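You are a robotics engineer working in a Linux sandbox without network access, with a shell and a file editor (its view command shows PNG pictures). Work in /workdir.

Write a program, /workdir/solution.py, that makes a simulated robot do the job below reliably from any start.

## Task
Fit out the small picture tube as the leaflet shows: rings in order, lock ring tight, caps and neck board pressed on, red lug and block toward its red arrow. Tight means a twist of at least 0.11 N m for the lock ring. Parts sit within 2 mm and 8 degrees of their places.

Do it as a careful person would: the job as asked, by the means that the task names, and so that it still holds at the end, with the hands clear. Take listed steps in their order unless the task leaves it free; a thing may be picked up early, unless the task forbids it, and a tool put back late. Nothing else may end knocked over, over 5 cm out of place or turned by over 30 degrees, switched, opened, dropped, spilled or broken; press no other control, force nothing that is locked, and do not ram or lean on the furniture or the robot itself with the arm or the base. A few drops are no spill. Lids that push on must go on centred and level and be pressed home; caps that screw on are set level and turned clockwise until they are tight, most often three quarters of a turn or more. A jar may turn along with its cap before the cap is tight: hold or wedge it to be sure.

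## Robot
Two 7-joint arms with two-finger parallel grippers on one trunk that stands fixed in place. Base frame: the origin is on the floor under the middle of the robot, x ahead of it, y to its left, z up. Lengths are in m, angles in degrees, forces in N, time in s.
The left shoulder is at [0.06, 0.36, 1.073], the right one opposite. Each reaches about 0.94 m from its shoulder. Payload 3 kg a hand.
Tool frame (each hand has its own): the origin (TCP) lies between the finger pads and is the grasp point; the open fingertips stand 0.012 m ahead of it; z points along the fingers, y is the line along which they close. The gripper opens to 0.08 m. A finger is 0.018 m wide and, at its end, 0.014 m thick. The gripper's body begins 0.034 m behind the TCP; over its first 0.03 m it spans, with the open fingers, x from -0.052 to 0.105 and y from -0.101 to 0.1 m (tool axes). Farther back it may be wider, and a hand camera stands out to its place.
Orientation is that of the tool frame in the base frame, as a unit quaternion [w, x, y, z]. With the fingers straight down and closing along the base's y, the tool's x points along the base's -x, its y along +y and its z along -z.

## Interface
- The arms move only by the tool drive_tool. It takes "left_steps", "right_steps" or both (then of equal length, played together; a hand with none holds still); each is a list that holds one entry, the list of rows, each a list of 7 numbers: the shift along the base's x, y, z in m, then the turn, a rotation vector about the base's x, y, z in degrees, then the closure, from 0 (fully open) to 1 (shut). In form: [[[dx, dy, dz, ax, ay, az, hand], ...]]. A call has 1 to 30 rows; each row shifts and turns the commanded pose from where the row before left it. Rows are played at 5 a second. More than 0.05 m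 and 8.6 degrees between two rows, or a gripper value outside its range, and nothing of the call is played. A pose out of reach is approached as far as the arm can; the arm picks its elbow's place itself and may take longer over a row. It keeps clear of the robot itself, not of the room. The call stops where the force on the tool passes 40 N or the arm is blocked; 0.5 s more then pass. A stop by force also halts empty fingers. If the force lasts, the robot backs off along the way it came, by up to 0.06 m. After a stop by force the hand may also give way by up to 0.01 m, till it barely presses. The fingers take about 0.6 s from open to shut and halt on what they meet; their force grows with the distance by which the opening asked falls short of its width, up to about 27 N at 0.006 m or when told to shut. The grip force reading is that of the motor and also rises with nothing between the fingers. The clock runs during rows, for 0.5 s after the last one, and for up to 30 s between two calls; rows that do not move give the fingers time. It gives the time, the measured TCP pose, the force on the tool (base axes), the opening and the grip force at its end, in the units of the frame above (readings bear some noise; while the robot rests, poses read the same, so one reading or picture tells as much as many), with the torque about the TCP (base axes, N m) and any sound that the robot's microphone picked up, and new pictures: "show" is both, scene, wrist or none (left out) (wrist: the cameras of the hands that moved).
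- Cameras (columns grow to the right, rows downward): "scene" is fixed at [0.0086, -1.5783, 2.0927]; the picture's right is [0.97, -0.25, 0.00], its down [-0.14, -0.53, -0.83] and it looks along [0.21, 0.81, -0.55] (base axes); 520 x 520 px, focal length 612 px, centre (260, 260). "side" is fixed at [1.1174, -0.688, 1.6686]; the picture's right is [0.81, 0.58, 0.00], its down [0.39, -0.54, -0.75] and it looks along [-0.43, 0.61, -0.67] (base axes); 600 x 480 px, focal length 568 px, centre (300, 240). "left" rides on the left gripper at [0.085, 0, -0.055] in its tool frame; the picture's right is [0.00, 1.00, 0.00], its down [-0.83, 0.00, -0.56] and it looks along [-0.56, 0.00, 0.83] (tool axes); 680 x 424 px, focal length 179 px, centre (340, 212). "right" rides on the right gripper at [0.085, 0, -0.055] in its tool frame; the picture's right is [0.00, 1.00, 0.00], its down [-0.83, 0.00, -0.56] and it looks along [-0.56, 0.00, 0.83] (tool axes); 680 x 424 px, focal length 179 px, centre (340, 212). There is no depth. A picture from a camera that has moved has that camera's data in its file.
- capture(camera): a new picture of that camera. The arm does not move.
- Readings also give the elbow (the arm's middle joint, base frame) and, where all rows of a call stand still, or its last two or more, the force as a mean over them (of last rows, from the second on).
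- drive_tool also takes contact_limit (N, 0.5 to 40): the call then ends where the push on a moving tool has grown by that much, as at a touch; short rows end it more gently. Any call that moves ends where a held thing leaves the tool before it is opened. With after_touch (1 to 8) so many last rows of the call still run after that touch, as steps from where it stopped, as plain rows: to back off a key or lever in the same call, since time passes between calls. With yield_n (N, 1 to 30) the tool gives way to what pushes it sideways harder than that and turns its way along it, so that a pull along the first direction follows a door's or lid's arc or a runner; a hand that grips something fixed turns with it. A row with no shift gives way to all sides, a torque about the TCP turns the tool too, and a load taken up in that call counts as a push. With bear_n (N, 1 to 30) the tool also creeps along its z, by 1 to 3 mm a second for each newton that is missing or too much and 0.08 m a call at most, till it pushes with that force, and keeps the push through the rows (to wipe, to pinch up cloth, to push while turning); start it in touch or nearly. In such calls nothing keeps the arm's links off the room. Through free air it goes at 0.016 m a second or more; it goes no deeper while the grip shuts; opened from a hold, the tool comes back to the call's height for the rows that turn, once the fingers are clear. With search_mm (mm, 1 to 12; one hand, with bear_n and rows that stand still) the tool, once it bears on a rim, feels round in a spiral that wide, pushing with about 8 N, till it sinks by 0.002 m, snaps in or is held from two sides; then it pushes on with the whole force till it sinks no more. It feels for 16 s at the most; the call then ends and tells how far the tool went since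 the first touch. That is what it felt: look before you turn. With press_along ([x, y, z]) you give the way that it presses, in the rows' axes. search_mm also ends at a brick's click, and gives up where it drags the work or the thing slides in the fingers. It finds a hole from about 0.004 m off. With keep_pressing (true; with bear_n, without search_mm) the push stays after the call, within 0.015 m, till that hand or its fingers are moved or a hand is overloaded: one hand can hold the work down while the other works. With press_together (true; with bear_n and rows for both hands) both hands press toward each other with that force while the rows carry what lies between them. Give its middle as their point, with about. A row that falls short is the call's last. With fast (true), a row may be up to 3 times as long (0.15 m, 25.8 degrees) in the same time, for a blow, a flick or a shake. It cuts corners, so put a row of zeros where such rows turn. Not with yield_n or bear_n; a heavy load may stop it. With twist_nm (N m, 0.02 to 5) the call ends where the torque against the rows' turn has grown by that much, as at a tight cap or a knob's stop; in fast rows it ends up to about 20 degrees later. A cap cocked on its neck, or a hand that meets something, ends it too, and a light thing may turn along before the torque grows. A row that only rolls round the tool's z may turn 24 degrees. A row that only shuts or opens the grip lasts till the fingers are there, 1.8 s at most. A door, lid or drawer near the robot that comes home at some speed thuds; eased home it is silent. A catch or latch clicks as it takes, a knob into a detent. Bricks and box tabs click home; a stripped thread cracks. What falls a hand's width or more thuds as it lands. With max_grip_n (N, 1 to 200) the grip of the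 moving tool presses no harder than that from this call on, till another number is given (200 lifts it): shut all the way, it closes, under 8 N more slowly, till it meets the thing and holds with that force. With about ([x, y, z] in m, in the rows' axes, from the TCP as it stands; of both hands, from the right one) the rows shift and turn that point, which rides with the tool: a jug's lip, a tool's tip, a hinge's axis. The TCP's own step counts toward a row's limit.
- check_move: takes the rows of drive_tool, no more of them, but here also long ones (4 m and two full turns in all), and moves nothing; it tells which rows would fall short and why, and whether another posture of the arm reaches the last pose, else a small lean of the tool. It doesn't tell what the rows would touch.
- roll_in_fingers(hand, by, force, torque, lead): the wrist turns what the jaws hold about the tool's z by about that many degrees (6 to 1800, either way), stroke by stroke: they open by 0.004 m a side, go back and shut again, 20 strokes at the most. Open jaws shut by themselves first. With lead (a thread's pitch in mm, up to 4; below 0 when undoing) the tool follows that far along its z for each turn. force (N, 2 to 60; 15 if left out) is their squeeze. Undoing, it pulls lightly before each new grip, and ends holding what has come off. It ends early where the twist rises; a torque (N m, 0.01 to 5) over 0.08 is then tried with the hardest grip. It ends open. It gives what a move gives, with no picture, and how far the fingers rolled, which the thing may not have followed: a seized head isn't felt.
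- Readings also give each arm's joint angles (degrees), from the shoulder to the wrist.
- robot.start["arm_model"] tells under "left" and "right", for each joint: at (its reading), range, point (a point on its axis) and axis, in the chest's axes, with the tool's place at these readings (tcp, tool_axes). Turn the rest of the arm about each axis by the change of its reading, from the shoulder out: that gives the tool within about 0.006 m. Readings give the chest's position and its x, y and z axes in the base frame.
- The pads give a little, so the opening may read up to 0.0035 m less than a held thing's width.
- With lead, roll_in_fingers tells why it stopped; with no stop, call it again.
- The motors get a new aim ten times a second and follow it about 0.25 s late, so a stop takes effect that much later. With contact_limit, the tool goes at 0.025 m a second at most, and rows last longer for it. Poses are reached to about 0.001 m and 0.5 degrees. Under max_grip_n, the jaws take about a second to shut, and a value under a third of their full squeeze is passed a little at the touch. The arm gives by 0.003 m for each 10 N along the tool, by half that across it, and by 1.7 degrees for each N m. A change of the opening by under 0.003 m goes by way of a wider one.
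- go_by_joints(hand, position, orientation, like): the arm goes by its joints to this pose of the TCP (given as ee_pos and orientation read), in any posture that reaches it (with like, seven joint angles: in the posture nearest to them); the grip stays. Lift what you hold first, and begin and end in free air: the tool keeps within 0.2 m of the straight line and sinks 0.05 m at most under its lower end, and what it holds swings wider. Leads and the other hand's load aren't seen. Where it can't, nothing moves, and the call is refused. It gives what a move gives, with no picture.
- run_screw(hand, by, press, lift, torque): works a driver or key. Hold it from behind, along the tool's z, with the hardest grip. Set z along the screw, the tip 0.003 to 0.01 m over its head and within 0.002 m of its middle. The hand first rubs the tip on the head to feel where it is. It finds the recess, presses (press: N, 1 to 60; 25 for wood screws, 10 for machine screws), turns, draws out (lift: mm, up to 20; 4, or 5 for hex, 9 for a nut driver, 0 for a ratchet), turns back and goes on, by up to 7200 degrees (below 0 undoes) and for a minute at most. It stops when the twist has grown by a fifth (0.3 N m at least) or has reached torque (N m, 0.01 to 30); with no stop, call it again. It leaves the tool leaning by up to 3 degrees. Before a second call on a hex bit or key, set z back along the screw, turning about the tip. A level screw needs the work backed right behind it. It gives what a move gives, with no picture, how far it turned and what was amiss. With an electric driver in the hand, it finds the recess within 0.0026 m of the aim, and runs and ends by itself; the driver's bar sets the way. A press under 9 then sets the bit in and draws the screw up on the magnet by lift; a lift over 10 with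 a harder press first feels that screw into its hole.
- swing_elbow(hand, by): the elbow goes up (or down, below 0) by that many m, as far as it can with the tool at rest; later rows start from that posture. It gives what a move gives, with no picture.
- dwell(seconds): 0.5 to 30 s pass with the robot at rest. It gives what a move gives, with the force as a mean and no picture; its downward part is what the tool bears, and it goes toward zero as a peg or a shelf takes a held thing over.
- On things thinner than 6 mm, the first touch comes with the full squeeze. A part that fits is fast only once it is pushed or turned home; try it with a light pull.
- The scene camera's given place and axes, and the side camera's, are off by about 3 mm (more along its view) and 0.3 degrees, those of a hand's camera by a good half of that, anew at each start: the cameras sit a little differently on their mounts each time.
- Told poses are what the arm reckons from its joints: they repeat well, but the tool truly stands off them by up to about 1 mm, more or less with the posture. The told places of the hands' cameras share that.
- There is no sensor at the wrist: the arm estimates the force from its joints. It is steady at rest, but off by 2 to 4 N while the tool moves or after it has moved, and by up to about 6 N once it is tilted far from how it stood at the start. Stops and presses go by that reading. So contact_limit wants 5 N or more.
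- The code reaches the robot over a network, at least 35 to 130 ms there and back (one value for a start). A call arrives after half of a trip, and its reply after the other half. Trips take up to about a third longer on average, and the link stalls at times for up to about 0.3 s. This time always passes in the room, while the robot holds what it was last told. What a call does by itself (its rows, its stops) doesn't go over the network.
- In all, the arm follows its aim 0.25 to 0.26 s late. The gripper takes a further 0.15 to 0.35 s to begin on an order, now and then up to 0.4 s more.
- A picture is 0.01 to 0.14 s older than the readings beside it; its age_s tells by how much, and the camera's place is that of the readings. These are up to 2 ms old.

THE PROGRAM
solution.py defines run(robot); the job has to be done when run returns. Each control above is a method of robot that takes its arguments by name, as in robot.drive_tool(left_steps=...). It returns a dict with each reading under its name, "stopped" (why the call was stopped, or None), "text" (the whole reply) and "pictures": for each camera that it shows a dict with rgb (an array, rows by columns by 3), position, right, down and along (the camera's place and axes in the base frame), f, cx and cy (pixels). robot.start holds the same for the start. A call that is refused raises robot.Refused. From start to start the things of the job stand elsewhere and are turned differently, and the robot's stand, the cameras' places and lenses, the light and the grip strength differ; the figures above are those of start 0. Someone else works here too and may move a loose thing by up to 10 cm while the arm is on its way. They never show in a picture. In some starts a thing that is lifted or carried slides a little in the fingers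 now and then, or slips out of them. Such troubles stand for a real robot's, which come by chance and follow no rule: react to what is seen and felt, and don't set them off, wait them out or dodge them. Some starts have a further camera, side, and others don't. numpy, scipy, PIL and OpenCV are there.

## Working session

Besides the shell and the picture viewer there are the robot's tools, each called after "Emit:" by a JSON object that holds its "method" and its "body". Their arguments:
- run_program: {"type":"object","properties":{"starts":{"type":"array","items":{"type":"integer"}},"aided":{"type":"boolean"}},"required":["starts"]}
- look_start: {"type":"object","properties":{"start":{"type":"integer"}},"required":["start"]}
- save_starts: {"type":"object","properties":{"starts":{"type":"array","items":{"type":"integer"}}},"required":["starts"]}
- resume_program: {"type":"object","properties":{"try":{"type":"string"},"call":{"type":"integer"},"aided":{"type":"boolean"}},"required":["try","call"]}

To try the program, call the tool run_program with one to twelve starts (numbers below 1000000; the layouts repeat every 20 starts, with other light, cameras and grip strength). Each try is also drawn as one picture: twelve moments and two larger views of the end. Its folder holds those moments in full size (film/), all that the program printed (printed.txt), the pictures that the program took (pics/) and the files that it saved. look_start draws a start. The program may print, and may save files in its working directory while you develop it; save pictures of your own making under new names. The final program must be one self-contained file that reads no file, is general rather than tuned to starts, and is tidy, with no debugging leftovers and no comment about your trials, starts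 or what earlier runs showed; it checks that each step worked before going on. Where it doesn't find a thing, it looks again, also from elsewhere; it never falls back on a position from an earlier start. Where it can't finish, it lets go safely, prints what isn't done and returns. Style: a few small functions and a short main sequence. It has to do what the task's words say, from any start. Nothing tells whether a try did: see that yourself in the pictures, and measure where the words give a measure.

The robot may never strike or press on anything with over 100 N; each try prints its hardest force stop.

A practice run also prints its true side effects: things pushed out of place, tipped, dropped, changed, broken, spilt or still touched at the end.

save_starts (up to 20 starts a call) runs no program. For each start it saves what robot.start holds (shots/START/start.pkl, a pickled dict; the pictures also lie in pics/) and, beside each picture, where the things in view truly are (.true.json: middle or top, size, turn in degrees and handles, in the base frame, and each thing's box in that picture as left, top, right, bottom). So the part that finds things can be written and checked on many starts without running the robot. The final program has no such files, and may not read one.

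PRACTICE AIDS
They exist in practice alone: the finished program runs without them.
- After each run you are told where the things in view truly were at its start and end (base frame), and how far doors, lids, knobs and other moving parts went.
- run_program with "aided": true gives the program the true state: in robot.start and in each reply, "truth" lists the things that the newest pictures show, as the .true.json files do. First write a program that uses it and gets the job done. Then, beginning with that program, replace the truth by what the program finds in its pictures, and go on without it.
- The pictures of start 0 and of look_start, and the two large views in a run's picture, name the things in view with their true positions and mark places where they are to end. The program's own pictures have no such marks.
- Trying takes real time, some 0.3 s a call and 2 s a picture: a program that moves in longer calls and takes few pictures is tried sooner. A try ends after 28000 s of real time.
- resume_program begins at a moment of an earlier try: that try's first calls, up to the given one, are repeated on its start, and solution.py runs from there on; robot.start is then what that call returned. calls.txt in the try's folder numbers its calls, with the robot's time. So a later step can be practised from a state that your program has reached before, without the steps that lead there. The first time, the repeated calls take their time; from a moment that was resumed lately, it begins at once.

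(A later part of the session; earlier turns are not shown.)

```bash
cd /workdir && cat src/d_hand.py src/e_plan.py
```

```text
# ---------------------------------------------------------------- the hands

DOWN = Rotation.from_euler("y", 180, degrees=True)
CAMERA, CAMERA_DOWN = (0.085, 0, -0.055), (-0.83, 0, -0.56)
HAND_BODY = np.vstack([  # balls: x, y, z, radius
    lattice((-0.012, 0.012), np.linspace(-0.09, 0.09, 9), (-0.045, -0.07, -0.095), [0.011]),
    lattice([-0.042], (-0.008, 0.008), (-0.053, -0.08), [0.011]),
    lattice((0.075, 0.105), (-0.015, 0.015), (-0.053, -0.075), [0.012]),
    lattice([0], [0], np.linspace(-0.26, -0.11, 6), [0.05]),
    lattice((-0.018, 0.018), (0.05, 0.07), [-0.125], [0.022]), (0, -0.08, -0.11, 0.02)])


def hand_balls(gap):
    """Balls that fill the left hand, in the tool frame, with the fingers gap apart; the right is its mirror image."""
    profile = ((0.003, 0.009), (0.011, 0.009), (0.003, -0.006), (0.015, -0.008), (0.024, -0.028))
    fingers = [(x, side * (gap / 2 + y), z, 0.003) for x in (-0.006, 0.006) for side in (-1, 1) for y, z in profile]
    return np.vstack([fingers, HAND_BODY])


def in_view(gap):
    """Corners of the two fingers and of the palm, which hide a part of the hand's pictures."""
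    y = gap / 2
    finger = np.vstack([lattice((-0.009, 0.009), (y, y + 0.016), (-0.005, 0.012)),
                        lattice((-0.008, 0.012), (y + 0.006, y + 0.031), [-0.035])])
    return [finger, finger * (1, -1, 1), lattice((-0.02, 0.02), (-0.11, 0.11), (-0.0346, -0.06))]


def between(start, end, stride=0.04, turn=7.5):
    """Poses from just after start to end, no further apart than one row may go."""
    change = end - start
    count = int(max(np.linalg.norm(change[:3]) / stride, np.linalg.norm(change[3:]) / turn)) + 1
    return np.linspace(start, end, count + 1)[1:]


def rotation_at(pose):
    return Rotation.from_matrix(turned(pose)) * DOWN


class Hand:
    """One arm with its gripper and its camera."""

    def __init__(self, robot, name):
        self.robot, self.name, self.side = robot, name, 1 if name == "left" else -1
        self.shoulder = robot.start["chest position"] + np.array([0.06, 0.36 * self.side, 0])
        self.reply, self.closure = robot.start, 0.0
        self.aim, self.aim_rotation = self.pose, self.rotation
        self.camera = self.calibrate(robot.start["pictures"][name])

    def read(self, what):
        return np.array(self.reply[f"{self.name}_{what}"])

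    @property
    def rotation(self):
        return Rotation.from_quat(np.roll(self.read("orientation"), -1))

    @property
    def pose(self):
        yaw, dip, _ = (self.rotation * DOWN).as_euler("ZYX", degrees=True)
        return self.unwound(np.array([*self.read("ee_pos"), yaw, -dip]))

    def at(self, points):
        return self.read("ee_pos") + self.rotation.apply(points)

    def calibrate(self, picture):
        """Where the camera sits on the tool, going by where it shows the rims of the finger pads."""
        view = View(picture, self.at(CAMERA))
        y = self.read("finger_gap") / 2 + 0.0091
        seam = np.vstack([lattice([0.009], [y], np.linspace(-0.0023, 0.0107, 8)),
                          lattice(np.linspace(-0.007, 0.007, 8), [y], [-0.0043])])
        pad, finger = (self.at(np.vstack([side, side * (1, -1, 1)])) for side in (seam - (0, 0.0006, 0), seam + (0, 0.0006, 0)))
        grey = view.rgb.mean(2)
        shift, _ = search(lambda d: (view.read(grey, finger - d[:, None]) - view.read(grey, pad - d[:, None])).mean(1),
                          np.zeros(3), [0.007] * 3, [0.0008] * 3)
        return CAMERA + self.rotation.inv().apply(shift)

    def call(self, control, **arguments):
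        try:
            self.reply = getattr(self.robot, control)(**arguments)
        except self.robot.Refused as refusal:
            raise Trouble(f"the robot refused: {refusal}")
        debug_reply(self, control, arguments)  #dbg

    def look(self):
        self.call("dwell", seconds=0.5)
        reply = self.robot.capture(camera=self.name)
        debug_look(self, reply)  #dbg
        return View(reply["pictures"][self.name], self.at(self.camera), map(self.at, in_view(self.read("finger_gap"))))

    def force(self):
        self.call("dwell", seconds=1.5)
        return self.read("ft_force")

    def forearm(self, poses, slope=0.0, swivel=0.0):
        """Points in the wrist and the forearm at poses. The forearm slopes down from the elbow and bulges to the right."""
        along = -turned(poses)[..., 2]
        flange = poses[..., :3] - 0.207 * along
        forward = unit(flange - self.shoulder)
        forward = unit(forward + swivel * np.cross((0, 0, 1), forward) - np.multiply.outer(slope, (0, 0, 1)))
        right = unit(np.cross(along, forward))
        wrist = flange - 0.088 * np.cross(right, along)
        return np.stack([wrist, wrist + 0.075 * right, wrist + 0.06 * right - 0.1 * forward, wrist - 0.2 * forward], -2)

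    def stretch(self, poses):
        return np.linalg.norm(self.forearm(poses)[..., 0, :] - self.shoulder, axis=-1)

    def roll(self, poses):
        """How far the last joint is from the middle of its range at poses."""
        return wrap(poses[..., 3] - heading(poses[..., :3] - self.shoulder) + 47 * self.side)

    def unwound(self, pose):
        yaw = heading(pose[:3] - self.shoulder) - 47 * self.side + self.roll(pose)
        return np.array([*pose[:3], yaw, pose[4]])

    def strain(self, poses):
        """A cost of poses that passes 1 at the ends of the arm's range."""
        stretch = self.stretch(poses)
        excess = [(stretch - 0.64) / 0.08, (stretch - 0.69) / 0.012, (0.38 - stretch) / 0.08, (abs(self.roll(poses)) - 115) / 30]
        return (np.maximum(excess, 0) ** 4).sum(0) + 0.1 * stretch

    def in_reach(self, poses):
        """The poses, drawn toward the shoulder as far as need be."""
        inward = (self.shoulder - poses[:, :3]) @ np.eye(3, 5) * (1, 1, 0, 0, 0)
        for _ in range(5):
            poses = poses + 1.3 * inward * np.maximum(self.stretch(poses) - 0.705, 0)[:, None]
        return poses

    def drive(self, poses, **options):
        """Plays the poses as rows, and tells whether the hand was stopped."""
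        for first in range(0, len(poses), 30):
            chunk = np.array([self.aim, *poses[first:first + 30]])
            rotations = Rotation.concatenate([self.aim_rotation, rotation_at(chunk[1:])])
            turns = (rotations[1:] * rotations[:-1].inv()).as_rotvec(degrees=True)
            rows = np.c_[np.diff(chunk[:, :3], axis=0), turns, np.full(len(turns), self.closure)]
            self.call("drive_tool", **{self.name + "_steps": [rows.tolist()]}, **options)
            stopped, text = self.reply["stopped"], self.reply["text"]
            self.aim, self.aim_rotation = self.unwound(chunk[-1]), rotations[-1]
            short = "out of reach" in text and np.any(abs(self.pose - self.aim) > (0.003, 0.003, 0.003, 3, 3))
            if stopped or short or "bear_n" in options:
                self.aim, self.aim_rotation = self.pose, self.rotation
            leant = "leant on" in text and "snap" not in text and chunk[-1, 2] < chunk[0, 2] - 0.002
            for happened, what in ((stopped and "left the tool" in stopped, "it slipped out of the fingers"),
                                   (leant, "the arm came down on something"), (short, "a pose was out of reach")):
                if happened:
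                    raise Trouble(what)
            if stopped:
                return True
        return False

    def go(self, *poses):
        """Moves through the poses in free air."""
        corners = [self.aim, *map(self.unwound, poses)]
        if self.drive(self.in_reach(np.vstack([between(*leg) for leg in zip(corners, corners[1:])]))):
            raise Trouble("the hand met something")

    def settle(self, pose):
        """Moves to the pose and takes out what is left of the error."""
        self.go(pose)
        goal = self.unwound(pose)
        for _ in range(2):
            error = (goal - self.pose)[:3]
            if np.linalg.norm(error) > 0.0005:
                self.aim = moved(goal, -0.8 * error)
                self.drive([goal])

    def feel(self, pose, limit=6, stride=0.005):
        """Moves slowly to the pose, and tells whether it touched something first."""
        return self.drive(between(self.aim, self.unwound(pose), stride, 3), contact_limit=limit)

    def untwist(self):
        """Goes by the joints, where it can, out of a posture that rows don't undo: a wound-up shoulder, a straight elbow."""
        joints = self.read("joint angles")
        wound_up, straight = abs(joints[[0, 2]]).max() > 95, joints[3] < 33
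        if wound_up or straight:
            pose = self.in_reach(moved(self.aim, up=0.05)[None])[0]
            if not straight:
                self.go(pose)
            with suppress(Trouble):
                self.call("go_by_joints", hand=self.name, position=pose[:3].tolist(), like=[0, 0, 0, *joints[3:].tolist()],
                          orientation=np.roll(rotation_at(pose).as_quat(), 1).tolist())
            self.aim, self.aim_rotation = self.pose, self.rotation

    def travel(self, pose, hanging=0.0):
        """Moves up, across above the tube's neck, and down; a load hangs that far below the tool."""
        def high(end):
            balls = hand_balls(0)
            drop = end[2] - (on_tool(balls[:, :3], end)[:, 2] - balls[:, 3]).min()
            return np.array([*end[:2], max(end[2], NECK_TOP + 0.025 + max(drop, hanging)), *end[3:]])
        if self.read("joint angles")[3] < 33:
            self.untwist()
        self.go(high(self.aim))
        self.untwist()
        self.go(high(pose))
        self.untwist()
        self.go(pose)

    def grip(self, gap, force=200):
        """Sets the fingers gap apart; 0 shuts them."""
        self.closure = 1 - gap / 0.08
        self.drive([self.aim] * 2, max_grip_n=force)

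    def holds(self):
        """Shuts the fingers, and tells whether there is something between them."""
        self.grip(0)
        return self.read("finger_gap") > 0.002

    def press(self, force):
        """Feels for the hole under the held part, pushes the part down it, and tells whether it snapped in."""
        self.drive([self.aim] * 10, bear_n=force, search_mm=4, press_along=[0, 0, -1])
        return "snap" in self.reply["text"]

    def lower(self, height, slack=0.004):
        """Lowers the tool to the height, feeling for the way wherever the held part catches; tells whether it got there."""
        start = self.pose
        for _ in range(3):
            if self.pose[2] > height + slack:
                self.feel(np.r_[self.aim[:2], height, self.aim[3:]], 7)
            if self.pose[2] > height + slack:
                self.press(8)
            if apart(self.pose, start) > 0.01:
                return False
        return self.pose[2] <= height + slack

    def park(self):
        place = self.shoulder + (0.3, 0.15 * self.side, 0.18)
        if np.linalg.norm(self.aim[:3] - place) > 0.06:
            yaw = heading(place - self.shoulder) - 47 * self.side + np.clip(self.roll(self.aim), -100, 100)
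            self.travel(np.array([*place, yaw, 0]))


# ---------------------------------------------------------------- planning

SOLIDS = {  # upright blocks: x, y, half length, half width, corner radius, height
    "tube": [(0, 0, 0.137, 0.113, 0, 0.030), (0, 0, 0.08, 0.056, 0.03, 0.068), (0, 0, 0.05, 0.03, 0.04, 0.088),
             (0, 0, 0, 0, 0.06, 0.110), (0, 0, 0, 0, 0.035, 0.135), (0, 0, 0, 0, 0.011, 0.262),
             *[(x, y, 0, 0, 0.008, 0.080) for x, y, _ in POSTS]],
    "coil": [block for s in (-1, 1) for block in ((0.119 * s, 0, 0.006, 0.012, 0, 0.026),
                                                  (0.118 * s, 0, 0, 0.094, 0.004, 0.008),
                                                  (0, 0.094 * s, 0.118, 0, 0.004, 0.008))],
    "yoke": [(0, 0, 0, 0, 0.05, 0.025), (0, 0, 0, 0, 0.03, 0.058), (0, 0, 0, 0, 0.014, 0.095)],
    "board": [(0, 0, 0.028, 0.028, 0, 0.017), (0, 0, 0.015, 0.006, 0, 0.029)],
    "cap": [(0, 0, 0, 0, 0.009, 0.017)],
    "peg": [(0, 0, 0, 0, 0.013, 0.004), (0, 0, 0, 0, 0.017, 0)],
    **{colour: [(0, 0, 0, 0, 0.021, 0.005)] + [(0, 0, 0.029, 0.003, 0, 0.005)] * (colour in HUES) for colour in RINGS},
    "tray": [(-0.007, -0.036, 0.110, 0.134, 0, 0)],
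    "table": [(0, 0, 2, 2, 0, 0)],
    "leaflet": [(1 + 0.65 * z, 0, 1, 2, 0, z + 0.06) for z in np.arange(0, 0.25, 0.04)],
    "clutter": [(0, -1, 2, 1, 0, 0.06), (0, -1, 2, 1, 0, 0.2)],
}
PEEK, FINGER_ROOM, MOST_EFFORT = 0.012, 0.012, 20


def crowding(centres, radii, things):
    """A cost of sets of balls that grows as they come near the things, and more slowly where those are only suspected."""
    total = 0
    for thing in things:
        local, cost = np.float32((centres - thing.pose[:3]) @ turned(level(thing.pose))), 0
        for x, y, half_x, half_y, corner, height in SOLIDS[thing.kind]:
            beside = np.hypot(*(np.maximum(abs(local[..., axis] - middle) - half, 0)
                                for axis, middle, half in ((0, x, half_x), (1, y, half_y)))) - corner
            distance = np.hypot(np.maximum(beside, 0), np.maximum(local[..., 2] - height, 0)) - radii
            cost = cost + (np.maximum(1 - distance / 0.01, 0) ** 3).sum(-1)
        total = total + (0.6 * np.sqrt(cost) if thing.kind == "clutter" else 0.03 * cost if thing.kind == "leaflet" else cost)
    return total


def arm_balls(hand, poses, gap):
    """Centres and radii of balls that fill the hand and the forearm at poses, wherever the arm puts its elbow."""
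    balls, slope = hand_balls(gap), 1.87 - 2.3 * hand.stretch(poses)
    forearms = [hand.forearm(poses, slope, swivel + 0.04 * hand.side) for swivel in (-0.17, 0, 0.17)]
    return np.concatenate([on_tool(balls[:, :3] * (1, hand.side, 1), poses), *forearms], 1), np.r_[balls[:, 3], [0.06] * 12]


def effort(job, hand, poses, gap, without=None, lead_in=(0, 0)):
    """A cost of coming down to poses: 1 or less is easy. Poses like those at which a step went wrong cost more."""
    descent = [poses, backed(poses, PEEK, 0.035), *(hand.in_reach(moved(poses, up=up)) for up in (0.08, 0.16))]
    cost = np.max([crowding(*arm_balls(hand, stage, gap), job.things(without)) for stage in descent], 0)
    for mishap in job.mishaps:
        cost = cost + 4 * np.exp(-((wrap(poses - mishap) / (0.06, 0.06, 0.06, 30, 15)) ** 2).sum(1))
    return cost + np.maximum(hand.strain(poses), hand.strain(backed(poses, *lead_in)))


def hold_at(height, pitch, yaw=0, inset=(0, 0, 0), x=0):
    """The hold that has the part's point (x, 0, height) at inset in the tool frame."""
    pose = np.array([0, 0, 0, yaw, pitch], float)
    return moved(pose, np.array([x, 0, height]) - on_tool(inset, pose)[0])


ALL_ROUND, HALF_TURN, LEANS = range(0, 360, 15), (0, 180), (-25, -15, 0, 15, 25)
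PAST_TABS = lattice(HALF_TURN, np.arange(-45, 50, 7.5)).sum(1)
TIPS, VERY_TIPS = (-0.002, 0, 0.008), (0, 0, 0.012)
STRAY_HOLDS = [(0, hold_at(-0.002, 0, inset=VERY_TIPS)), (1, hold_at(-0.002, -35, inset=(-0.009, 0, 0.012)))]
GRIPS = {  # holds with a cost each, turns of the part that change nothing, width between the fingers
    "coil": ([(0, hold_at(0.022, 10, x=-0.119)), (1, hold_at(0.022, 0, x=-0.119))], HALF_TURN, 0.024),
    "cap": ([(abs(pitch + 30) / 200, hold_at(0.012, pitch, inset=TIPS)) for pitch in (-44, -37, -30, -15, 0, 15, 26)],
            ALL_ROUND, 0.016),
    "cap to tip": ([(0, hold_at(0.009, -45, 180, TIPS)), (0.5, hold_at(0.009, 20, 0, TIPS))], [0], 0.016),
    "cap to move": ([(100 * abs(x), hold_at(0.009, pitch, yaw, TIPS, x))
                     for pitch in (-40, -20, 0, 20) for yaw in HALF_TURN for x in (-0.004, 0, 0.004)]
                    + [(0.5, hold_at(0.0095, 0, yaw, VERY_TIPS)) for yaw in (90, 270)], [0], 0.016),
    "stray ring": (STRAY_HOLDS, PAST_TABS, 0.042),
    "stray ring by its tabs": ([(cost + 1, hold) for cost, hold in STRAY_HOLDS], PAST_TABS + 90, 0.056),
    "yoke": ([(0, hold_at(0.080, -45, yaw)) for yaw in ALL_ROUND], [0], 0.028),
    "board": ([(abs(pitch) / 100, hold_at(0.032, pitch, yaw)) for yaw in (90, 270) for pitch in LEANS], [0], 0.030),
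    "board by its edges": ([(1.5 + abs(pitch) / 100, hold_at(0.020, pitch, yaw)) for yaw in HALF_TURN for pitch in LEANS],
                           [0], 0.056),
    **{colour: ([(0, hold_at(0.0015, -40, inset=TIPS))], PAST_TABS, 0.042) for colour in RINGS},
    "black": ([(0, hold_at(0.008, -45, inset=(-0.004, 0, 0.008)))], ALL_ROUND, 0.043),
}


def stance(part, turn):
    """The pose that holds on the part refer to; only those on a ring lean with it."""
    lean = part.pose[4] * np.cos(np.radians(turn)) if part.kind in RINGS else 0
    return np.array([*part.pose[:3], part.pose[3] + turn, lean])


def plan(job, part, targets, grip=None, lead_in=(0, 0)):
    """The easiest way to carry a part to one of the target poses, which it nears from lead_in: so far back and up."""
    holds, turns, width = GRIPS[grip or part.kind]
    turns = HALF_TURN if part.kind in RINGS and part.pose[4] else turns
    sources, gap = np.array([stance(part, turn) for turn in turns]), width + FINGER_ROOM
    ways = []
    for hand, (cost, hold) in itertools.product(job.hands, holds):
        taking = effort(job, hand, combined(sources, hold), gap, part)
        putting = effort(job, hand, combined(targets, hold), gap, part, lead_in)
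        ways.append(SimpleNamespace(cost=cost + taking.min() + putting.min(), taking=taking.min(),
                                    part=part, hand=hand, grip=grip, hold=hold, width=width,
                                    turn=turns[taking.argmin()], target=targets[putting.argmin()]))
    return easiest(ways)


def easiest(ways):
    return min(ways, key=lambda way: way.cost)


def plan_tightening(job):
    """A stroke of one hand round the neck, and a stop: a pose of the other hand in the way of the yoke's lug."""
    rings = all_round(job.on_tube(LOCK_GRIP), 10)
    swings = np.repeat(np.arange(0, 310, 10), 3)
    stops = np.array([combined(moved(job.on_tube(LUG_TOP), yaw=job.lug + 62 - swing),
                               hold_at(0, pitch, inset=(-0.009, 0, 0.012), x=-0.047))
                      for swing, pitch in zip(swings, itertools.cycle((40, 50, 60)))])
    ways = []
    for hand, pitch in itertools.product(job.hands, (-45, 45)):
        hold, helper = hold_at(0, pitch, inset=(0.004 * np.sign(pitch), 0, 0.008)), job.other(hand)
        poses = combined(rings, hold)
        (centres, radii), (others, sizes) = arm_balls(hand, poses, 0.055), arm_balls(helper, stops, 0)
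        room = np.array([(np.linalg.norm(balls[:, None] - others[:, None], axis=-1) - radii[:, None] - sizes).min((1, 2))
                         for balls in centres])
        cost = (effort(job, hand, poses, 0.055)[:, None] + effort(job, helper, stops, 0) + swings / 400
                + np.maximum(3 - room / 0.015, 0) ** 3)
        for first, steps in itertools.product(range(len(rings)), range(3, 11)):
            total = cost[np.arange(first - steps, first + 1)].max(0) + 10 / steps
            ways.append(SimpleNamespace(cost=total.min(), hand=hand, hold=hold, target=rings[first], sweep=10 * steps,
                                        stop=stops[total.argmin()], swing=swings[total.argmin()]))
    return easiest(ways)
```

```bash
cd /workdir && cat src/f_job.py src/g_steps.py src/h_main.py
```

```text
# ---------------------------------------------------------------- finding and carrying parts

class Job:
    """The hands, the part that is being carried and what is known of the things on the table."""

    def __init__(self, robot):
        self.hands = [Hand(robot, "left"), Hand(robot, "right")]
        self.tube, self.tray, self.parts, self.surroundings = None, None, [], []
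        self.way, self.last_way, self.mishaps = None, None, []
        self.lug, self.free_thread = 0, FREE_THREAD

    def loose(self, kind):
        return [part for part in self.parts if part.kind == kind and not part.fitted]

    def rings(self, fitted=False):
        return [part for part in self.parts if part.kind in RINGS and part.fitted == fitted]

    def things(self, without=None):
        """What the hands have to keep clear of."""
        left_out = [without, *self.rings(fitted=True)]
        return [thing for thing in self.parts + self.surroundings if thing not in left_out]

    def pegs(self):
        return [thing for thing in self.surroundings if thing.kind == "peg"]

    def bare_strip(self):
        """Places on the part of the rings' tray that has no pegs."""
        places = placed(lattice(np.linspace(-0.07, 0.05, 5), [-0.13], [0]), self.tray.pose)
        return [np.r_[place[:2], BOARD, 0, 0] for place in places]

    def other(self, hand):
        return self.hands[hand is self.hands[0]]

    def on_tube(self, height, place=(0, 0, 0)):
        return np.array([*placed(place, self.tube.pose)[0, :2], height, self.tube.pose[3], 0])

    def move_tube(self, pose):
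        for part in self.parts:
            if part.fitted:
                part.pose = combined(pose, seen_from(self.tube.pose, part.pose))
        self.tube.pose = pose


class Thing:
    """Something on the table."""

    def __init__(self, kind, pose=(0, 0, 0, 0, 0)):
        self.kind, self.pose, self.fitted, self.disturbed = kind, np.array(pose, float), False, False


def with_camera_at(place, yaw, pitch):
    pose = np.array([0, 0, 0, yaw, pitch], float)
    return moved(pose, place - on_tool(CAMERA, pose)[0])


def overlook(job, place, hand=None):
    """A view straight down on the place, from above everything."""
    hand = hand or min(job.hands, key=lambda hand: np.linalg.norm(hand.shoulder[:2] - place[:2]))
    job.other(hand).park()
    hand.closure = 0
    hand.travel(with_camera_at((*place[:2], 1.32), heading(place[:2] - hand.shoulder[:2]) + 180 + 20 * hand.side, -34))
    return hand.look()


def find(job, parts, near, radius):
    """Gives the parts their rough poses; what isn't near the expected place is looked for all over the table."""
    lookouts = [(near[:2] + shift, near[:2], radius) for shift in ((-0.04, 0), (-0.12, 0.1), (-0.12, -0.1))]
    lookouts += [(place, place + (0.1, 0), 0.25) for place in lattice((0.5, 0.68), (0.15, -0.15, 0.45))]
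    missing = list(parts)
    for place, middle, reach in lookouts:
        view = overlook(job, place)
        for part in list(missing):
            pose = spot_part(view, part.kind, middle, reach, [other for other in job.parts if other not in missing])
            if pose is not None:
                part.pose = pose
                missing.remove(part)
        if not missing:
            return
    raise Trouble("not found: " + ", ".join(part.kind for part in missing))


def measure_tube(job):
    """Takes the tube's exact pose from right above its neck, and gives that view."""
    probe = Thing("tube", job.tube.pose)
    for _ in range(3):
        view, rough = overlook(job, probe.pose), probe.pose
        pose, _ = search(colour_score([view], LOOKS["tube"][0]), rough, (0.024, 0.024, 0, 12, 0), (0.004, 0.004, 1, 4, 1))
        probe.pose, score = search(edge_score([view], EDGES["tube"]), pose, (0.006, 0.006, 0, 6, 0), (0.001, 0.001, 1, 1, 1))
        debug_fit("tube", "tube", probe.pose, score)  #dbg
        if score < 0.2:
            probe.pose = spot_part(view, "tube", rough, 0.15, [])
            if probe.pose is None:
                break
            probe.pose[3] = rough[3] + wrap(probe.pose[3] - rough[3], 180)
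        elif np.linalg.norm((probe.pose - rough)[:2]) < 0.012:
            job.move_tube(probe.pose)
            return view
    raise Trouble("the tube's pose is unclear")


def find_tube(job):
    """The red arrow tells the tube's two sides apart."""
    job.tube = Thing("tube")
    job.parts = [job.tube]
    find(job, [job.tube], np.array([0.68, 0.15]), 0.3)
    view = measure_tube(job)
    job.tube.pose, score = max((best_yaw([view], ARROW, moved(job.tube.pose, yaw=turn), 0) for turn in HALF_TURN),
                               key=lambda fit: fit[1])
    log("arrow", score)  #dbg
    if score < 0.1:
        raise Trouble("the red arrow isn't to be seen")


def survey(job):
    """Finds the tube and all the parts; beyond them the hands keep away, for unknown things stand there."""
    find_tube(job)
    for kinds, side in ((RING_ORDER + ["cap"] * 4, -0.28), (["yoke", "coil", "board"], 0.3)):
        job.parts += map(Thing, kinds)
        find(job, job.parts[-len(kinds):], job.tube.pose[:2] + (0, side), 0.3)
    rings = np.array([ring.pose for ring in job.rings()])
    rows = [wrap(heading(one - other), 90) for one, other in itertools.combinations(rings, 2) if apart(one, other) < 0.08]
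    job.tray = Thing("tray", (*np.median(rings[:, :2], 0), BOARD - 0.005, np.median(rows), 0))
    right = min(rings[:, 1].min() - 0.19, *(cap.pose[1] - 0.035 for cap in job.loose("cap")))
    job.surroundings = [Thing("table", (0, 0, TABLE - 0.005, 0, 0)), job.tray, *(Thing("peg", ring) for ring in rings),
                        Thing("clutter", (0, right, TABLE, 0, 0)), Thing("leaflet", (rings[:, 0].max() + 0.1, 0, TABLE, 0, 0))]
    log("tray", job.tray.pose)  #dbg


def approach(job, hand, pose):
    """Takes the empty hand to the pose: straight if that is near and clear, else over the top."""
    change = hand.unwound(pose) - hand.aim
    crowd = crowding(*arm_balls(hand, between(hand.aim, hand.aim + change, 0.02, 5), 0.08), job.things())
    near = np.linalg.norm(change[:2]) < 0.2 and abs(change[3]) < 100
    (hand.go if near and crowd.max() < max(crowd[0], crowd[-1]) + 0.1 else hand.travel)(pose)


def look_from(job, way, places):
    """A view of the way's part from the easiest of the places."""
    hand, grasp = way.hand, grasp_pose(way)
    job.other(hand).park()
    hand.closure = 0
    poses = np.array([with_camera_at(place, grasp[3] + turn, pitch) for place in places
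                      for turn in range(-180, 180, 30) for pitch in (-18, -36)])
    sight, down = way.part.pose[:3] - on_tool(CAMERA, poses)[:, 0], on_tool(CAMERA_DOWN, poses)[:, 0] - poses[:, :3]
    hidden = (unit(sight) * down).sum(1) > 0.3
    cost = effort(job, hand, poses, 0.08) + 20 * hidden + abs(hand.roll(poses) - hand.roll(grasp)) / 200
    approach(job, hand, poses[cost.argmin()])
    return hand.look()


def grasp_pose(way):
    return combined(stance(way.part, way.turn), way.hold)


def on_peg(ring):
    return abs(ring.pose[2] - RING_REST) < 0.005 and not ring.pose[4]


def on_strip(job, cap):
    return min(apart(cap.pose, place) for place in job.bare_strip()) < 0.025


def face_mouth(job, way):
    """Turns a lying cap's yaw toward its mouth."""
    cap, ends = way.part, []
    for turn in HALF_TURN:
        pose = moved(level(cap.pose), yaw=turn)
        view = look_from(job, way, placed(lattice([0.1], (-0.03, 0.03), [0.17]), pose))
        ends.append(hollowness(view, pose))
    log("mouth", ends)  #dbg
    cap.pose[3] += 180 * (ends[1] > ends[0])


def inspect_ring(job, way, views, score):
    """Completes a ring's pose: one that may be off its peg is looked at from all round, and the tabs nearby are found."""
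    ring = way.part
    ring.disturbed |= score < 0.3 or not on_peg(ring) or min(apart(peg.pose, ring.pose) for peg in job.pegs()) > 0.008
    if ring.disturbed:
        views = [look_from(job, way, [place]) for place in circle(0.06, ring.pose[2] + 0.15, 3, *ring.pose[:2])]
        ring.pose, score = fit_stray(views, ring.kind, ring.pose)
    if on_peg(ring):
        ring.pose[2] = RING_REST
    for other in job.rings() if ring.disturbed else [ring]:
        if other.kind in HUES and not other.pose[4] and apart(other.pose, ring.pose) < 0.07:
            other.pose, _ = best_yaw(views, [(other.kind, TABS, TABS[:, [1, 0, 2]])], other.pose, 90)
    return score


VIEWPOINTS = {"coil": circle(0.05, 0.3, 6), "yoke": circle(0.05, 0.25, 6), "cap": lattice((-0.03, 0.03), (-0.08, 0.08), [0.17])}


def examine(job, way):
    """Looks at the part from above and from just over the grasp, and tells whether it is there."""
    hand, part, grasp = way.hand, way.part, grasp_pose(way)
    places = placed(VIEWPOINTS.get(part.kind, circle(0.05, 0.19, 6)), np.r_[part.pose[:3], grasp[3], 0])
    views = [look_from(job, way, places)]
    rough = spot_part(views[0], part.kind, part.pose, 0.025, [other for other in job.parts if other is not part])
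    if rough is None:
        return False
    approach(job, hand, moved(grasp, up=0.04))
    views.append(hand.look())
    yaw = rough[3] if part.kind in ("coil", "board") else part.pose[3]
    part.pose, score = refine(views, part.kind, np.array([*rough[:3], yaw, 0]))
    if part.kind in RINGS:
        score = inspect_ring(job, way, views, score)
    return score > (0.35 if part.kind == "cap" else 0.2)


def lies_as_before(part, before):
    """Writes the part's pose in the form that is nearest to the earlier one, and tells whether the two agree."""
    is_round = part.kind in ("cap", "grey", "black") and part.pose[4] in (0, 180)
    turn = wrap(part.pose[3] - before[3], 1 if is_round else 360 if part.kind in ("yoke", "board") else 180)
    leaning = part.kind in RINGS and part.pose[4] != 0
    if leaning:
        part.pose[4] *= np.cos(np.radians(part.pose[3] - before[3] - turn))
    part.pose[3] = before[3] + turn
    return np.all(abs(part.pose - before) < (0.015, 0.015, 0.005 if part.kind in RINGS else 0.009, 30 if leaning else 15, 10))


def settle_on_way(job, choose):
    """The way that choose gives, once its part has been seen to lie as that way assumes."""
    for _ in range(6):
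        way = choose()
        part, before = way.part, way.part.pose
        log("way", part.kind, way.grip, way.hand.name, "%.1f" % way.cost, grasp_pose(way), combined(way.target, way.hold))  #dbg
        if way.cost > MOST_EFFORT:
            find(job, [part], part.pose, 0.13)
            raise Trouble("no hand gets at the part safely")
        if not examine(job, way):
            find(job, [part], part.pose, 0.13)
        elif not lies_as_before(part, before):
            if part.kind == "cap" and part.pose[4] == 90 and on_strip(job, part):
                face_mouth(job, way)
        elif effort(job, way.hand, grasp_pose(way)[None], way.width + FINGER_ROOM, part)[0] < 1.5 * way.taking + 1:
            return way
    raise Trouble("the part doesn't stay where it was seen")


def take(job, choose):
    """Picks a part up, in the way that choose gives."""
    way = settle_on_way(job, choose)
    hand, grasp = way.hand, grasp_pose(way)
    hand.closure = 1 - (way.width + FINGER_ROOM) / 0.08
    hand.settle(moved(grasp, up=0.028))
    way.part.disturbed = True
    if hand.feel(grasp) and hand.feel(grasp) and hand.pose[2] > grasp[2] + 0.005:
        raise Trouble("the fingers came down on something")
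    hand.grip(0, force=6 if way.grip and way.part.kind in RINGS else 200)
    job.way = job.last_way = way
    log("took", hand.pose - hand.unwound(grasp), hand.read("finger_gap"))  #dbg
    check_grip(way)
    hand.drive(between(hand.aim, moved(hand.aim, up=0.025), 0.01))
    return way


def check_grip(way):
    if not min(way.width - 0.006, 0.036) < way.hand.read("finger_gap") < way.width + 0.003:
        raise Trouble("the part isn't in the fingers as it should be")


def carry(way, pose):
    """Takes the held part over the top, till the tool is at the pose."""
    way.hand.travel(pose, way.hold[2] + 0.012)
    check_grip(way)


def release(job, fitted=True):
    """Opens the fingers round the carried part, which stays at its target, and lifts them off it."""
    way, job.way = job.way, None
    way.hand.grip(way.width + FINGER_ROOM)
    way.part.pose, way.part.fitted = way.target, fitted
    way.hand.go(moved(way.hand.aim, up=0.025))


def set_down(job, pose):
    """Sets the carried part down loose, with the tool at the pose."""
    way = job.way
    if apart(way.hand.aim, pose) > 0.04 or abs(wrap(way.hand.aim[3] - pose[3])) > 20:
        carry(way, moved(pose, up=0.025))
    way.hand.settle(moved(pose, up=0.025))
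    if way.hand.feel(pose):
        way.hand.feel(pose)
    release(job, fitted=False)


def let_go(job):
    """Sets a part that is still in the fingers back where it came from, and frees both hands."""
    way = job.way
    if way and way.hand.holds():
        way.target = way.part.pose
        set_down(job, grasp_pose(way))
    job.way = None
    for hand in job.hands:
        hand.grip(min(hand.read("finger_gap") + FINGER_ROOM, 0.08))
        hand.park()


def start_afresh(job):
    """Frees the hands, and sees where the tube is and where a part that has left the fingers lies."""
    way = job.way
    for ring in job.rings():
        ring.disturbed |= any(apart(hand.pose, ring.pose) < 0.15 for hand in job.hands)
    lost_at = way.hand.pose if way and not way.hand.holds() else None
    if lost_at is not None and way.part.kind in RINGS and apart(lost_at, job.tube.pose) < 0.012:
        release(job)
        lost_at = None
    let_go(job)
    if job.surroundings:
        measure_tube(job)
    if lost_at is not None:
        find(job, [way.part], lost_at, 0.15)


# ---------------------------------------------------------------- the steps

def sight_neck(job, view):
    """Corrects the tube's place by where the view shows the top of its neck and, once it is on, the yoke's rim."""
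    cues, edges = (NECK_TOP_CUES, NECK_RIM) if job.loose("yoke") else (YOKE_RIM_CUES, NECK_RIM + YOKE_RIM)
    pose, match = search(colour_score([view], cues), job.tube.pose, (0.01, 0.01, 0, 0, 0), (0.002, 0.002, 1, 1, 1))
    pose, score = search(edge_score([view], edges), pose, (0.002, 0.002, 0, 0, 0), (0.001, 0.001, 1, 1, 1))
    debug_fit("neck %s %.2f" % ((pose - job.tube.pose)[:2], match), "tube", pose, score)  #dbg
    if match + score < 0.45:
        raise Trouble("the neck isn't where it was")
    job.move_tube(pose)


def look_past(way, target, distance):
    """A view with the held part that far short of the target, so that the camera sees past it."""
    hand, pose = way.hand, backed(combined(target, way.hold), distance)
    if np.linalg.norm((pose - hand.aim)[:2]) > distance + 0.015:
        carry(way, pose)
    hand.go(np.r_[hand.aim[:2], pose[2:]], pose)
    return hand.look()


def snap_on(way, rise, force):
    """Lowers the held part from that far over its target, presses it home, and tells whether it snapped."""
< truncated lines 340-399 >
...t[2] - 0.001, 0.005):
            raise Trouble("the coil doesn't go over the pins")
        log("coil down", hand.pose - hand.unwound(seat), hand.read("ft_force"))  #dbg
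        draw_nearer(job, way)
        release(job)
    check_coil(job, job.last_way.part)


def sight_pin(view, target):
    """The target pose, moved onto the dark pin that the view shows in the coil's pale eyelet."""
    expected = np.r_[target[:3], heading(view.place - target[:3]), 0]
    edges, light = edge_score([view], PIN_EDGES), np.log(view.rgb.mean(2) + 7)

    def score(poses):
        eyelet, pin = (np.median(view.read(light, placed(points, poses)), 1) for points in (EYELET_TOP, PIN_SHAFT))
        return edges(poses) + 0.1 * np.nan_to_num(np.tanh(3 * (eyelet - pin))) - 2000 * ((poses - expected) ** 2).sum(1)
    pose, best = search(score, expected, (0.005, 0.005, 0, 0, 0), (0.001, 0.001, 1, 1, 1))
    log("pin", (pose - target)[:2], "%.2f" % best)  #dbg
    if best < 0.22:
        raise Trouble("the post isn't where it was")
    return np.r_[pose[:3], target[3:]]


def easiest_places(job, cap, hands, holds):
    """The free poses on the tray's bare strip that the holds get at most easily, and their cost."""
    poses = np.vstack([all_round(place) for place in job.bare_strip()])
    costs = np.min([effort(job, hand, combined(poses, hold), 0.028, cap) for hand in hands for hold in holds], 0)
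    costs += [50 * any(apart(pose, part.pose) < 0.035 for part in job.parts if part is not cap) for pose in poses]
    return poses[costs < costs.min() + 0.2], costs.min()


def plan_lying(job, cap):
    """A way to stand a cap up, or first to lay it on the tray's bare strip so that this is easy."""
    way = plan(job, cap, level(cap.pose)[None], "cap to tip")
    poses, cost = easiest_places(job, cap, job.hands, [hold for _, hold in GRIPS["cap to tip"][0]])
    return way if on_strip(job, cap) and way.cost < 2 * cost + 3 else plan(job, cap, poses, "cap to move")


def next_cap(job):
    """The next move of a cap: one that lies is stood up, and one that no hand can take to a post goes onto a peg."""
    caps = job.loose("cap")
    for cap in caps:
        if cap.pose[4]:
            return plan_lying(job, cap)
    posts = [job.on_tube(CAP_SEAT, post) for post in POSTS]
    posts = [post for post in posts if all(np.linalg.norm((post - part.pose)[:3]) > 0.03 for part in job.parts)]
    ways = [[plan(job, cap, all_round(post, 7.5)) for post in posts] for cap in caps]
    pairings = [[row[k] for row, k in zip(ways, order)] for order in itertools.permutations(range(len(posts)))]
    way = easiest(min(pairings, key=lambda pairs: sum(way.cost for way in pairs)))
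    if way.cost > 6 and way.part.pose[2] < PEG_TOP:
        middle = min(job.pegs(), key=lambda peg: max(apart(peg.pose, hand.shoulder) for hand in job.hands))
        return plan(job, way.part, all_round(np.r_[middle.pose[:2], PEG_TOP, 0, 0]))
    return way


def stand_up(job, way):
    """Tips the held cap most of a quarter turn and lets it go; one that lay settles on its mouth."""
    hold, lean = hold_at(0.0125, 20 if way.hold[4] < 0 else -45, inset=TIPS), way.part.pose[4] - 90
    poses, _ = easiest_places(job, way.part, [way.hand], [hold])
    way.target = min(poses, key=lambda pose: abs(way.hand.roll(combined(pose, hold)) - way.hand.roll(way.hand.aim)))
    carry(way, moved(combined(way.target, hold), up=0.025))
    set_down(job, combined(way.target, hold))
    way.part.pose = way.target + (0, 0, 0, way.hold[3], lean)


def fit_cap(job):
    for _ in range(10):
        way = take(job, lambda: next_cap(job))
        if way.grip == "cap to tip":
            stand_up(job, way)
        elif way.target[2] != CAP_SEAT:
            set_down(job, combined(way.target, way.hold))
        else:
            for _ in range(2):
                way.target = sight_pin(look_past(way, moved(way.target, up=0.035), PEEK), way.target)
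                if snap_on(way, 0.018, 24):
                    return release(job)
            break
    raise Trouble("the cap didn't snap on")


def fit_yoke(job):
    if job.loose("yoke"):
        over = NECK_TOP + 0.03
        way = take(job, lambda: plan(job, job.loose("yoke")[0], job.on_tube(YOKE_SEAT)[None], lead_in=(0.072, over - YOKE_SEAT)))
        view, lowest = look_past(way, job.on_tube(over), 0.072), YOKE_SEAT + way.hold[2] - 0.003
        sight_held(way, view, (0, 0, 0.028, 0, 0), 0.2)
        sight_neck(job, view)
        way.target = job.on_tube(YOKE_SEAT)
        way.hand.settle(combined(job.on_tube(over), way.hold))
        if not way.hand.lower(lowest, max(YOKE_SEAT + way.hold[2] + 0.005 - lowest, 0.008)):
            raise Trouble("the yoke doesn't go down the neck")
        log("yoke down", way.hand.pose - way.hand.unwound(combined(way.target, way.hold)), way.hand.read("ft_force"))  #dbg
        release(job)
    sight_lug(job)


def ways_for_ring(job, ring, height):
    """Ways to bring a ring to the neck or, if it is off its peg, back onto a free one first."""
    if on_peg(ring):
        return [plan(job, ring, all_round(job.on_tube(height)), lead_in=(0, OVER_NECK - height))]
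    others = [other.pose for other in job.rings() if other is not ring]
    free = [peg.pose for peg in job.pegs() if all(apart(other, peg.pose) > 0.03 for other in others)]
    peg = min(free, key=lambda peg: apart(peg, ring.pose), default=None)
    if peg is None:
        raise Trouble("no peg is free")
    return [plan(job, ring, all_round(peg), grip) for grip in ("stray ring", "stray ring by its tabs")]


def take_ring(job, colour, height):
    for _ in range(4):
        way = take(job, lambda: easiest([way for ring in job.loose(colour) for way in ways_for_ring(job, ring, height)]))
        if not way.grip:
            min(job.pegs(), key=lambda peg: apart(peg.pose, way.part.pose)).pose[:2] = way.part.pose[:2]
            return way
        set_down(job, combined(way.target, way.hold))
    raise Trouble("the ring doesn't go back onto its peg")


def sight_ring(way, view):
    """Corrects the hold by where the view shows the ring: its rims are edges, and the band between them has none."""
    (outer, _), (_, inner) = edges = EDGES[way.part.kind]
    rims, band = edge_score([view], edges), edge_score([view], [(side, (outer + inner) / 2) for side in (outer, inner)])
    tool = level(way.hand.pose)

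    def score(holds):
        poses = tool - holds @ turned(tool).T @ np.eye(3, 5)
        return rims(poses) - 0.6 * band(poses)
    hold, best = search(score, way.hold[:3] + (0.002, 0, 0.004), (0.007, 0.001, 0.006), (0.001, 0.001, 0.002))
    log("ring in hand", hold - way.hold[:3], "%.2f" % best)  #dbg
    way.hold = np.r_[hold[:2], way.hold[2:]]


def thread_on(job, colour, height):
    """Picks a ring up and lets it go round the neck and the yoke's sleeve, at the height."""
    way = take_ring(job, colour, height)
    hand, over = way.hand, np.r_[way.target[:2], OVER_NECK, way.target[3:]]
    view = look_past(way, over, 0)
    sight_ring(way, view)
    sight_neck(job, view)
    way.target[:2] = job.tube.pose[:2]
    hand.settle(combined(np.r_[way.target[:2], over[2:]], way.hold))
    if not hand.lower(height + way.hold[2], SLEEVE_TOP - 0.003 - height):
        raise Trouble("the ring doesn't go onto the sleeve")
    log("ring down", hand.pose - hand.unwound(combined(way.target, way.hold)), hand.read("ft_force"))  #dbg
    release(job)


def tamp(job, way, seat):
    """Feels with the fingertips how far over its seat a ring on the neck lies."""
    hand, pose = way.hand, combined(np.r_[job.tube.pose[:2], seat, way.target[3:]], way.hold)
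    pose[2] = seat + thickness(way.part.kind) + 0.015
    if apart(hand.aim, pose) > 0.02:
        hand.closure = 0
        hand.travel(moved(pose, up=0.045))
        hand.settle(moved(pose, up=0.045))
    hand.grip(0.034)
    hand.feel(moved(pose, up=-0.002), 6, 0.003)
    log("tamped", hand.pose[2] - pose[2], hand.read("ft_force"))  #dbg
    return hand.pose[2] - pose[2]


def ease_down(way, caught_at, height):
    """Takes hold of a ring that is caught on the sleeve, and lowers it to the height."""
    hand = way.hand
    hand.go(moved(hand.aim, up=0.005))
    hand.grip(0.07)
    hand.feel(np.r_[hand.aim[:2], caught_at + way.hold[2], hand.aim[3:]])
    if hand.holds():
        hand.lower(height + way.hold[2], 0.002)
    hand.grip(0.07)
    hand.go(moved(hand.aim, up=0.025))


def fit_ring(job, place):
    """Puts on the ring that has that place in the order, and makes sure that it lies on the stack."""
    colour = RING_ORDER[place]
    seat = LOCK_REST if colour == "black" else COLLAR_TOP + place * thickness(colour)
    height = np.clip(seat + 0.009, 1.103, LOCK_REST)
    if len(job.rings(fitted=True)) == place:
        thread_on(job, colour, height)
    for _ in range(3):
        excess = tamp(job, job.last_way, seat)
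        if excess < 0.005:
            return
        ease_down(job.last_way, seat + excess, height)
    raise Trouble("the ring is stuck on the sleeve")


def sight_lug(job):
    """Finds how far the yoke's lug is turned; it is looked at from its own side, where the arrow lies apart from it."""
    for turn in (0, -70, 70, -140, 140):
        guess = moved(job.on_tube(YOKE_SEAT), yaw=job.lug + turn)
        pose, score = best_yaw([overlook(job, placed((0, -0.11, 0), guess)[0])], LUG, guess, 39)
        debug_fit("lug", "yoke", pose, score)  #dbg
        if score > 0.2:
            job.lug = wrap(pose[3] - job.tube.pose[3])
            return
    raise Trouble("the lug isn't to be seen")


def reach_lock_ring(job, way):
    """Brings the open hand down round the lock ring."""
    way.target[:2] = job.tube.pose[:2]
    pose = combined(way.target, way.hold)
    way.hand.closure = 1 - 0.055 / 0.08
    way.hand.travel(moved(pose, up=0.06))
    way.hand.settle(moved(pose, up=0.02))
    if way.hand.feel(pose, 8) and way.hand.pose[2] > pose[2] + 0.003:
        raise Trouble("the fingers don't get round the lock ring")


def orbit(way, turn):
    """Turns the hand about the neck."""
    start, way.target = way.target, moved(way.target, yaw=turn)
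    if way.hand.drive(combined(between(start, way.target), way.hold)):
        raise Trouble("the hand met something")


def twist_of_stroke(job, way, turn):
    """Turns the lock ring clockwise, and gives the twist that the hand at the lug feels at the end."""
    hand, helper = way.hand, job.other(way.hand)
    hand.grip(0)
    orbit(way, -turn)
    job.free_thread -= turn
    if hand.read("finger_gap") < 0.037:
        raise Trouble("the fingers came off the lock ring")
    loaded = helper.force()
    log("   ", turn, hand.read("ft_force"), hand.read("finger_gap"), debug_truth(hand, "lock", "yoke", "tube") if turn < 30 else "")  #dbg
    hand.grip(0.055)
    return (loaded - helper.force()) @ turned(way.stop)[:, 1] * LUG_RADIUS


def screw_down(job, way):
    """Long strokes while the thread runs free, then short ones; tells whether the twist got well over 0.11 N m."""
    first = way.target[3]
    while job.free_thread + way.swing > -400:
        turn = way.sweep if job.free_thread + way.swing > way.sweep else 20
        if first - way.target[3] + turn > way.sweep + 1:
            orbit(way, first - way.target[3])
        twist = twist_of_stroke(job, way, turn)
        log("stroke", "%.2f" % twist)  #dbg
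        if twist > 0.2:
            return True
    job.free_thread = 0
    return False


def tighten(job):
    """One hand turns the lock ring; the other keeps the yoke from turning along, by its lug."""
    measure_tube(job)
    sight_lug(job)
    sight_neck(job, overlook(job, job.tube.pose, plan_tightening(job).hand))
    way = plan_tightening(job)
    hand, helper = way.hand, job.other(way.hand)
    log("tightening", hand.name, "%.1f" % way.cost, combined(way.target, way.hold), way.sweep, way.stop, way.swing)  #dbg
    hand.park()
    helper.closure = 1
    clear = moved(way.stop, -0.025 * turned(level(way.stop))[:, 0], 0.01)
    helper.travel(clear)
    helper.settle(clear)
    helper.feel(way.stop)
    log("stop", helper.pose - helper.unwound(way.stop), helper.read("ft_force"))  #dbg
    reach_lock_ring(job, way)
    job.lug -= way.swing
    tight = screw_down(job, way)
    hand.park()
    helper.go(clear)
    if not tight:
        raise Trouble("the lock ring doesn't get tight")


def align_lug(job):
    """Turns the yoke, by its tight lock ring, till the lug points to the arrow."""
    for _ in range(5):
        measure_tube(job)
        sight_lug(job)
        if abs(job.lug) < 3:
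            return
        way, turn = plan_tightening(job), -job.lug
        strokes = int(abs(turn) // way.sweep) + 1
        way.target = moved(way.target, yaw=-way.sweep / 2 - turn / strokes / 2)
        sight_neck(job, overlook(job, job.tube.pose, way.hand))
        reach_lock_ring(job, way)
        for stroke in range(strokes):
            if stroke:
                orbit(way, -turn / strokes)
            way.hand.grip(0)
            orbit(way, turn / strokes)
            way.hand.grip(0.055)
            job.lug += turn / strokes
    raise Trouble("the lug doesn't stay toward the arrow")


def fit_board(job):
    way = take(job, lambda: easiest(plan(job, job.loose("board")[0], job.on_tube(NECK_TOP)[None], grip, (0.03, 0.03))
                                    for grip in ("board", "board by its edges")))
    for _ in range(3):
        sight_neck(job, look_past(way, job.on_tube(NECK_TOP + 0.05), 0.055))
        way.target = job.on_tube(NECK_TOP - 0.014)
        if snap_on(way, 0.022, 25):
            return release(job)
    raise Trouble("the neck board didn't snap on")


# ---------------------------------------------------------------- the job

STEPS = [("finding the parts", survey), ("the coil", fit_coil), *[("a cap", fit_cap)] * 4, ("the yoke", fit_yoke),
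         *[(f"a {colour} ring", partial(fit_ring, place=place)) for place, colour in enumerate(RING_ORDER)],
         ("tightening the lock ring", tighten), ("turning the lug to the arrow", align_lug), ("the neck board", fit_board)]


def attempt(job, name, step):
    """Does a step, starting afresh after trouble, and tells whether it got done."""
    job.mishaps = []
    for _ in range(5):
        log("=====", name); DBG.tag = name  #dbg
        try:
            if job.mishaps:
                start_afresh(job)
            step(job)
            return True
        except Trouble as trouble:
            print(f"Trouble with {name}: {trouble}.")
            log("TROUBLE", name, trouble)  #dbg
            job.mishaps += [hand.pose for hand in job.hands]
    return False


def run(robot):
    job = Job(robot)
    DBG.job = job  #dbg
    to_do = list(itertools.dropwhile(lambda step: attempt(job, *step), STEPS))
    try:
        let_go(job)
    except Trouble as trouble:
        print(f"The hands may not be clear: {trouble}.")
    print("Not done: " + ", ".join(name for name, _ in to_do) + "." if to_do else "All done.")
```

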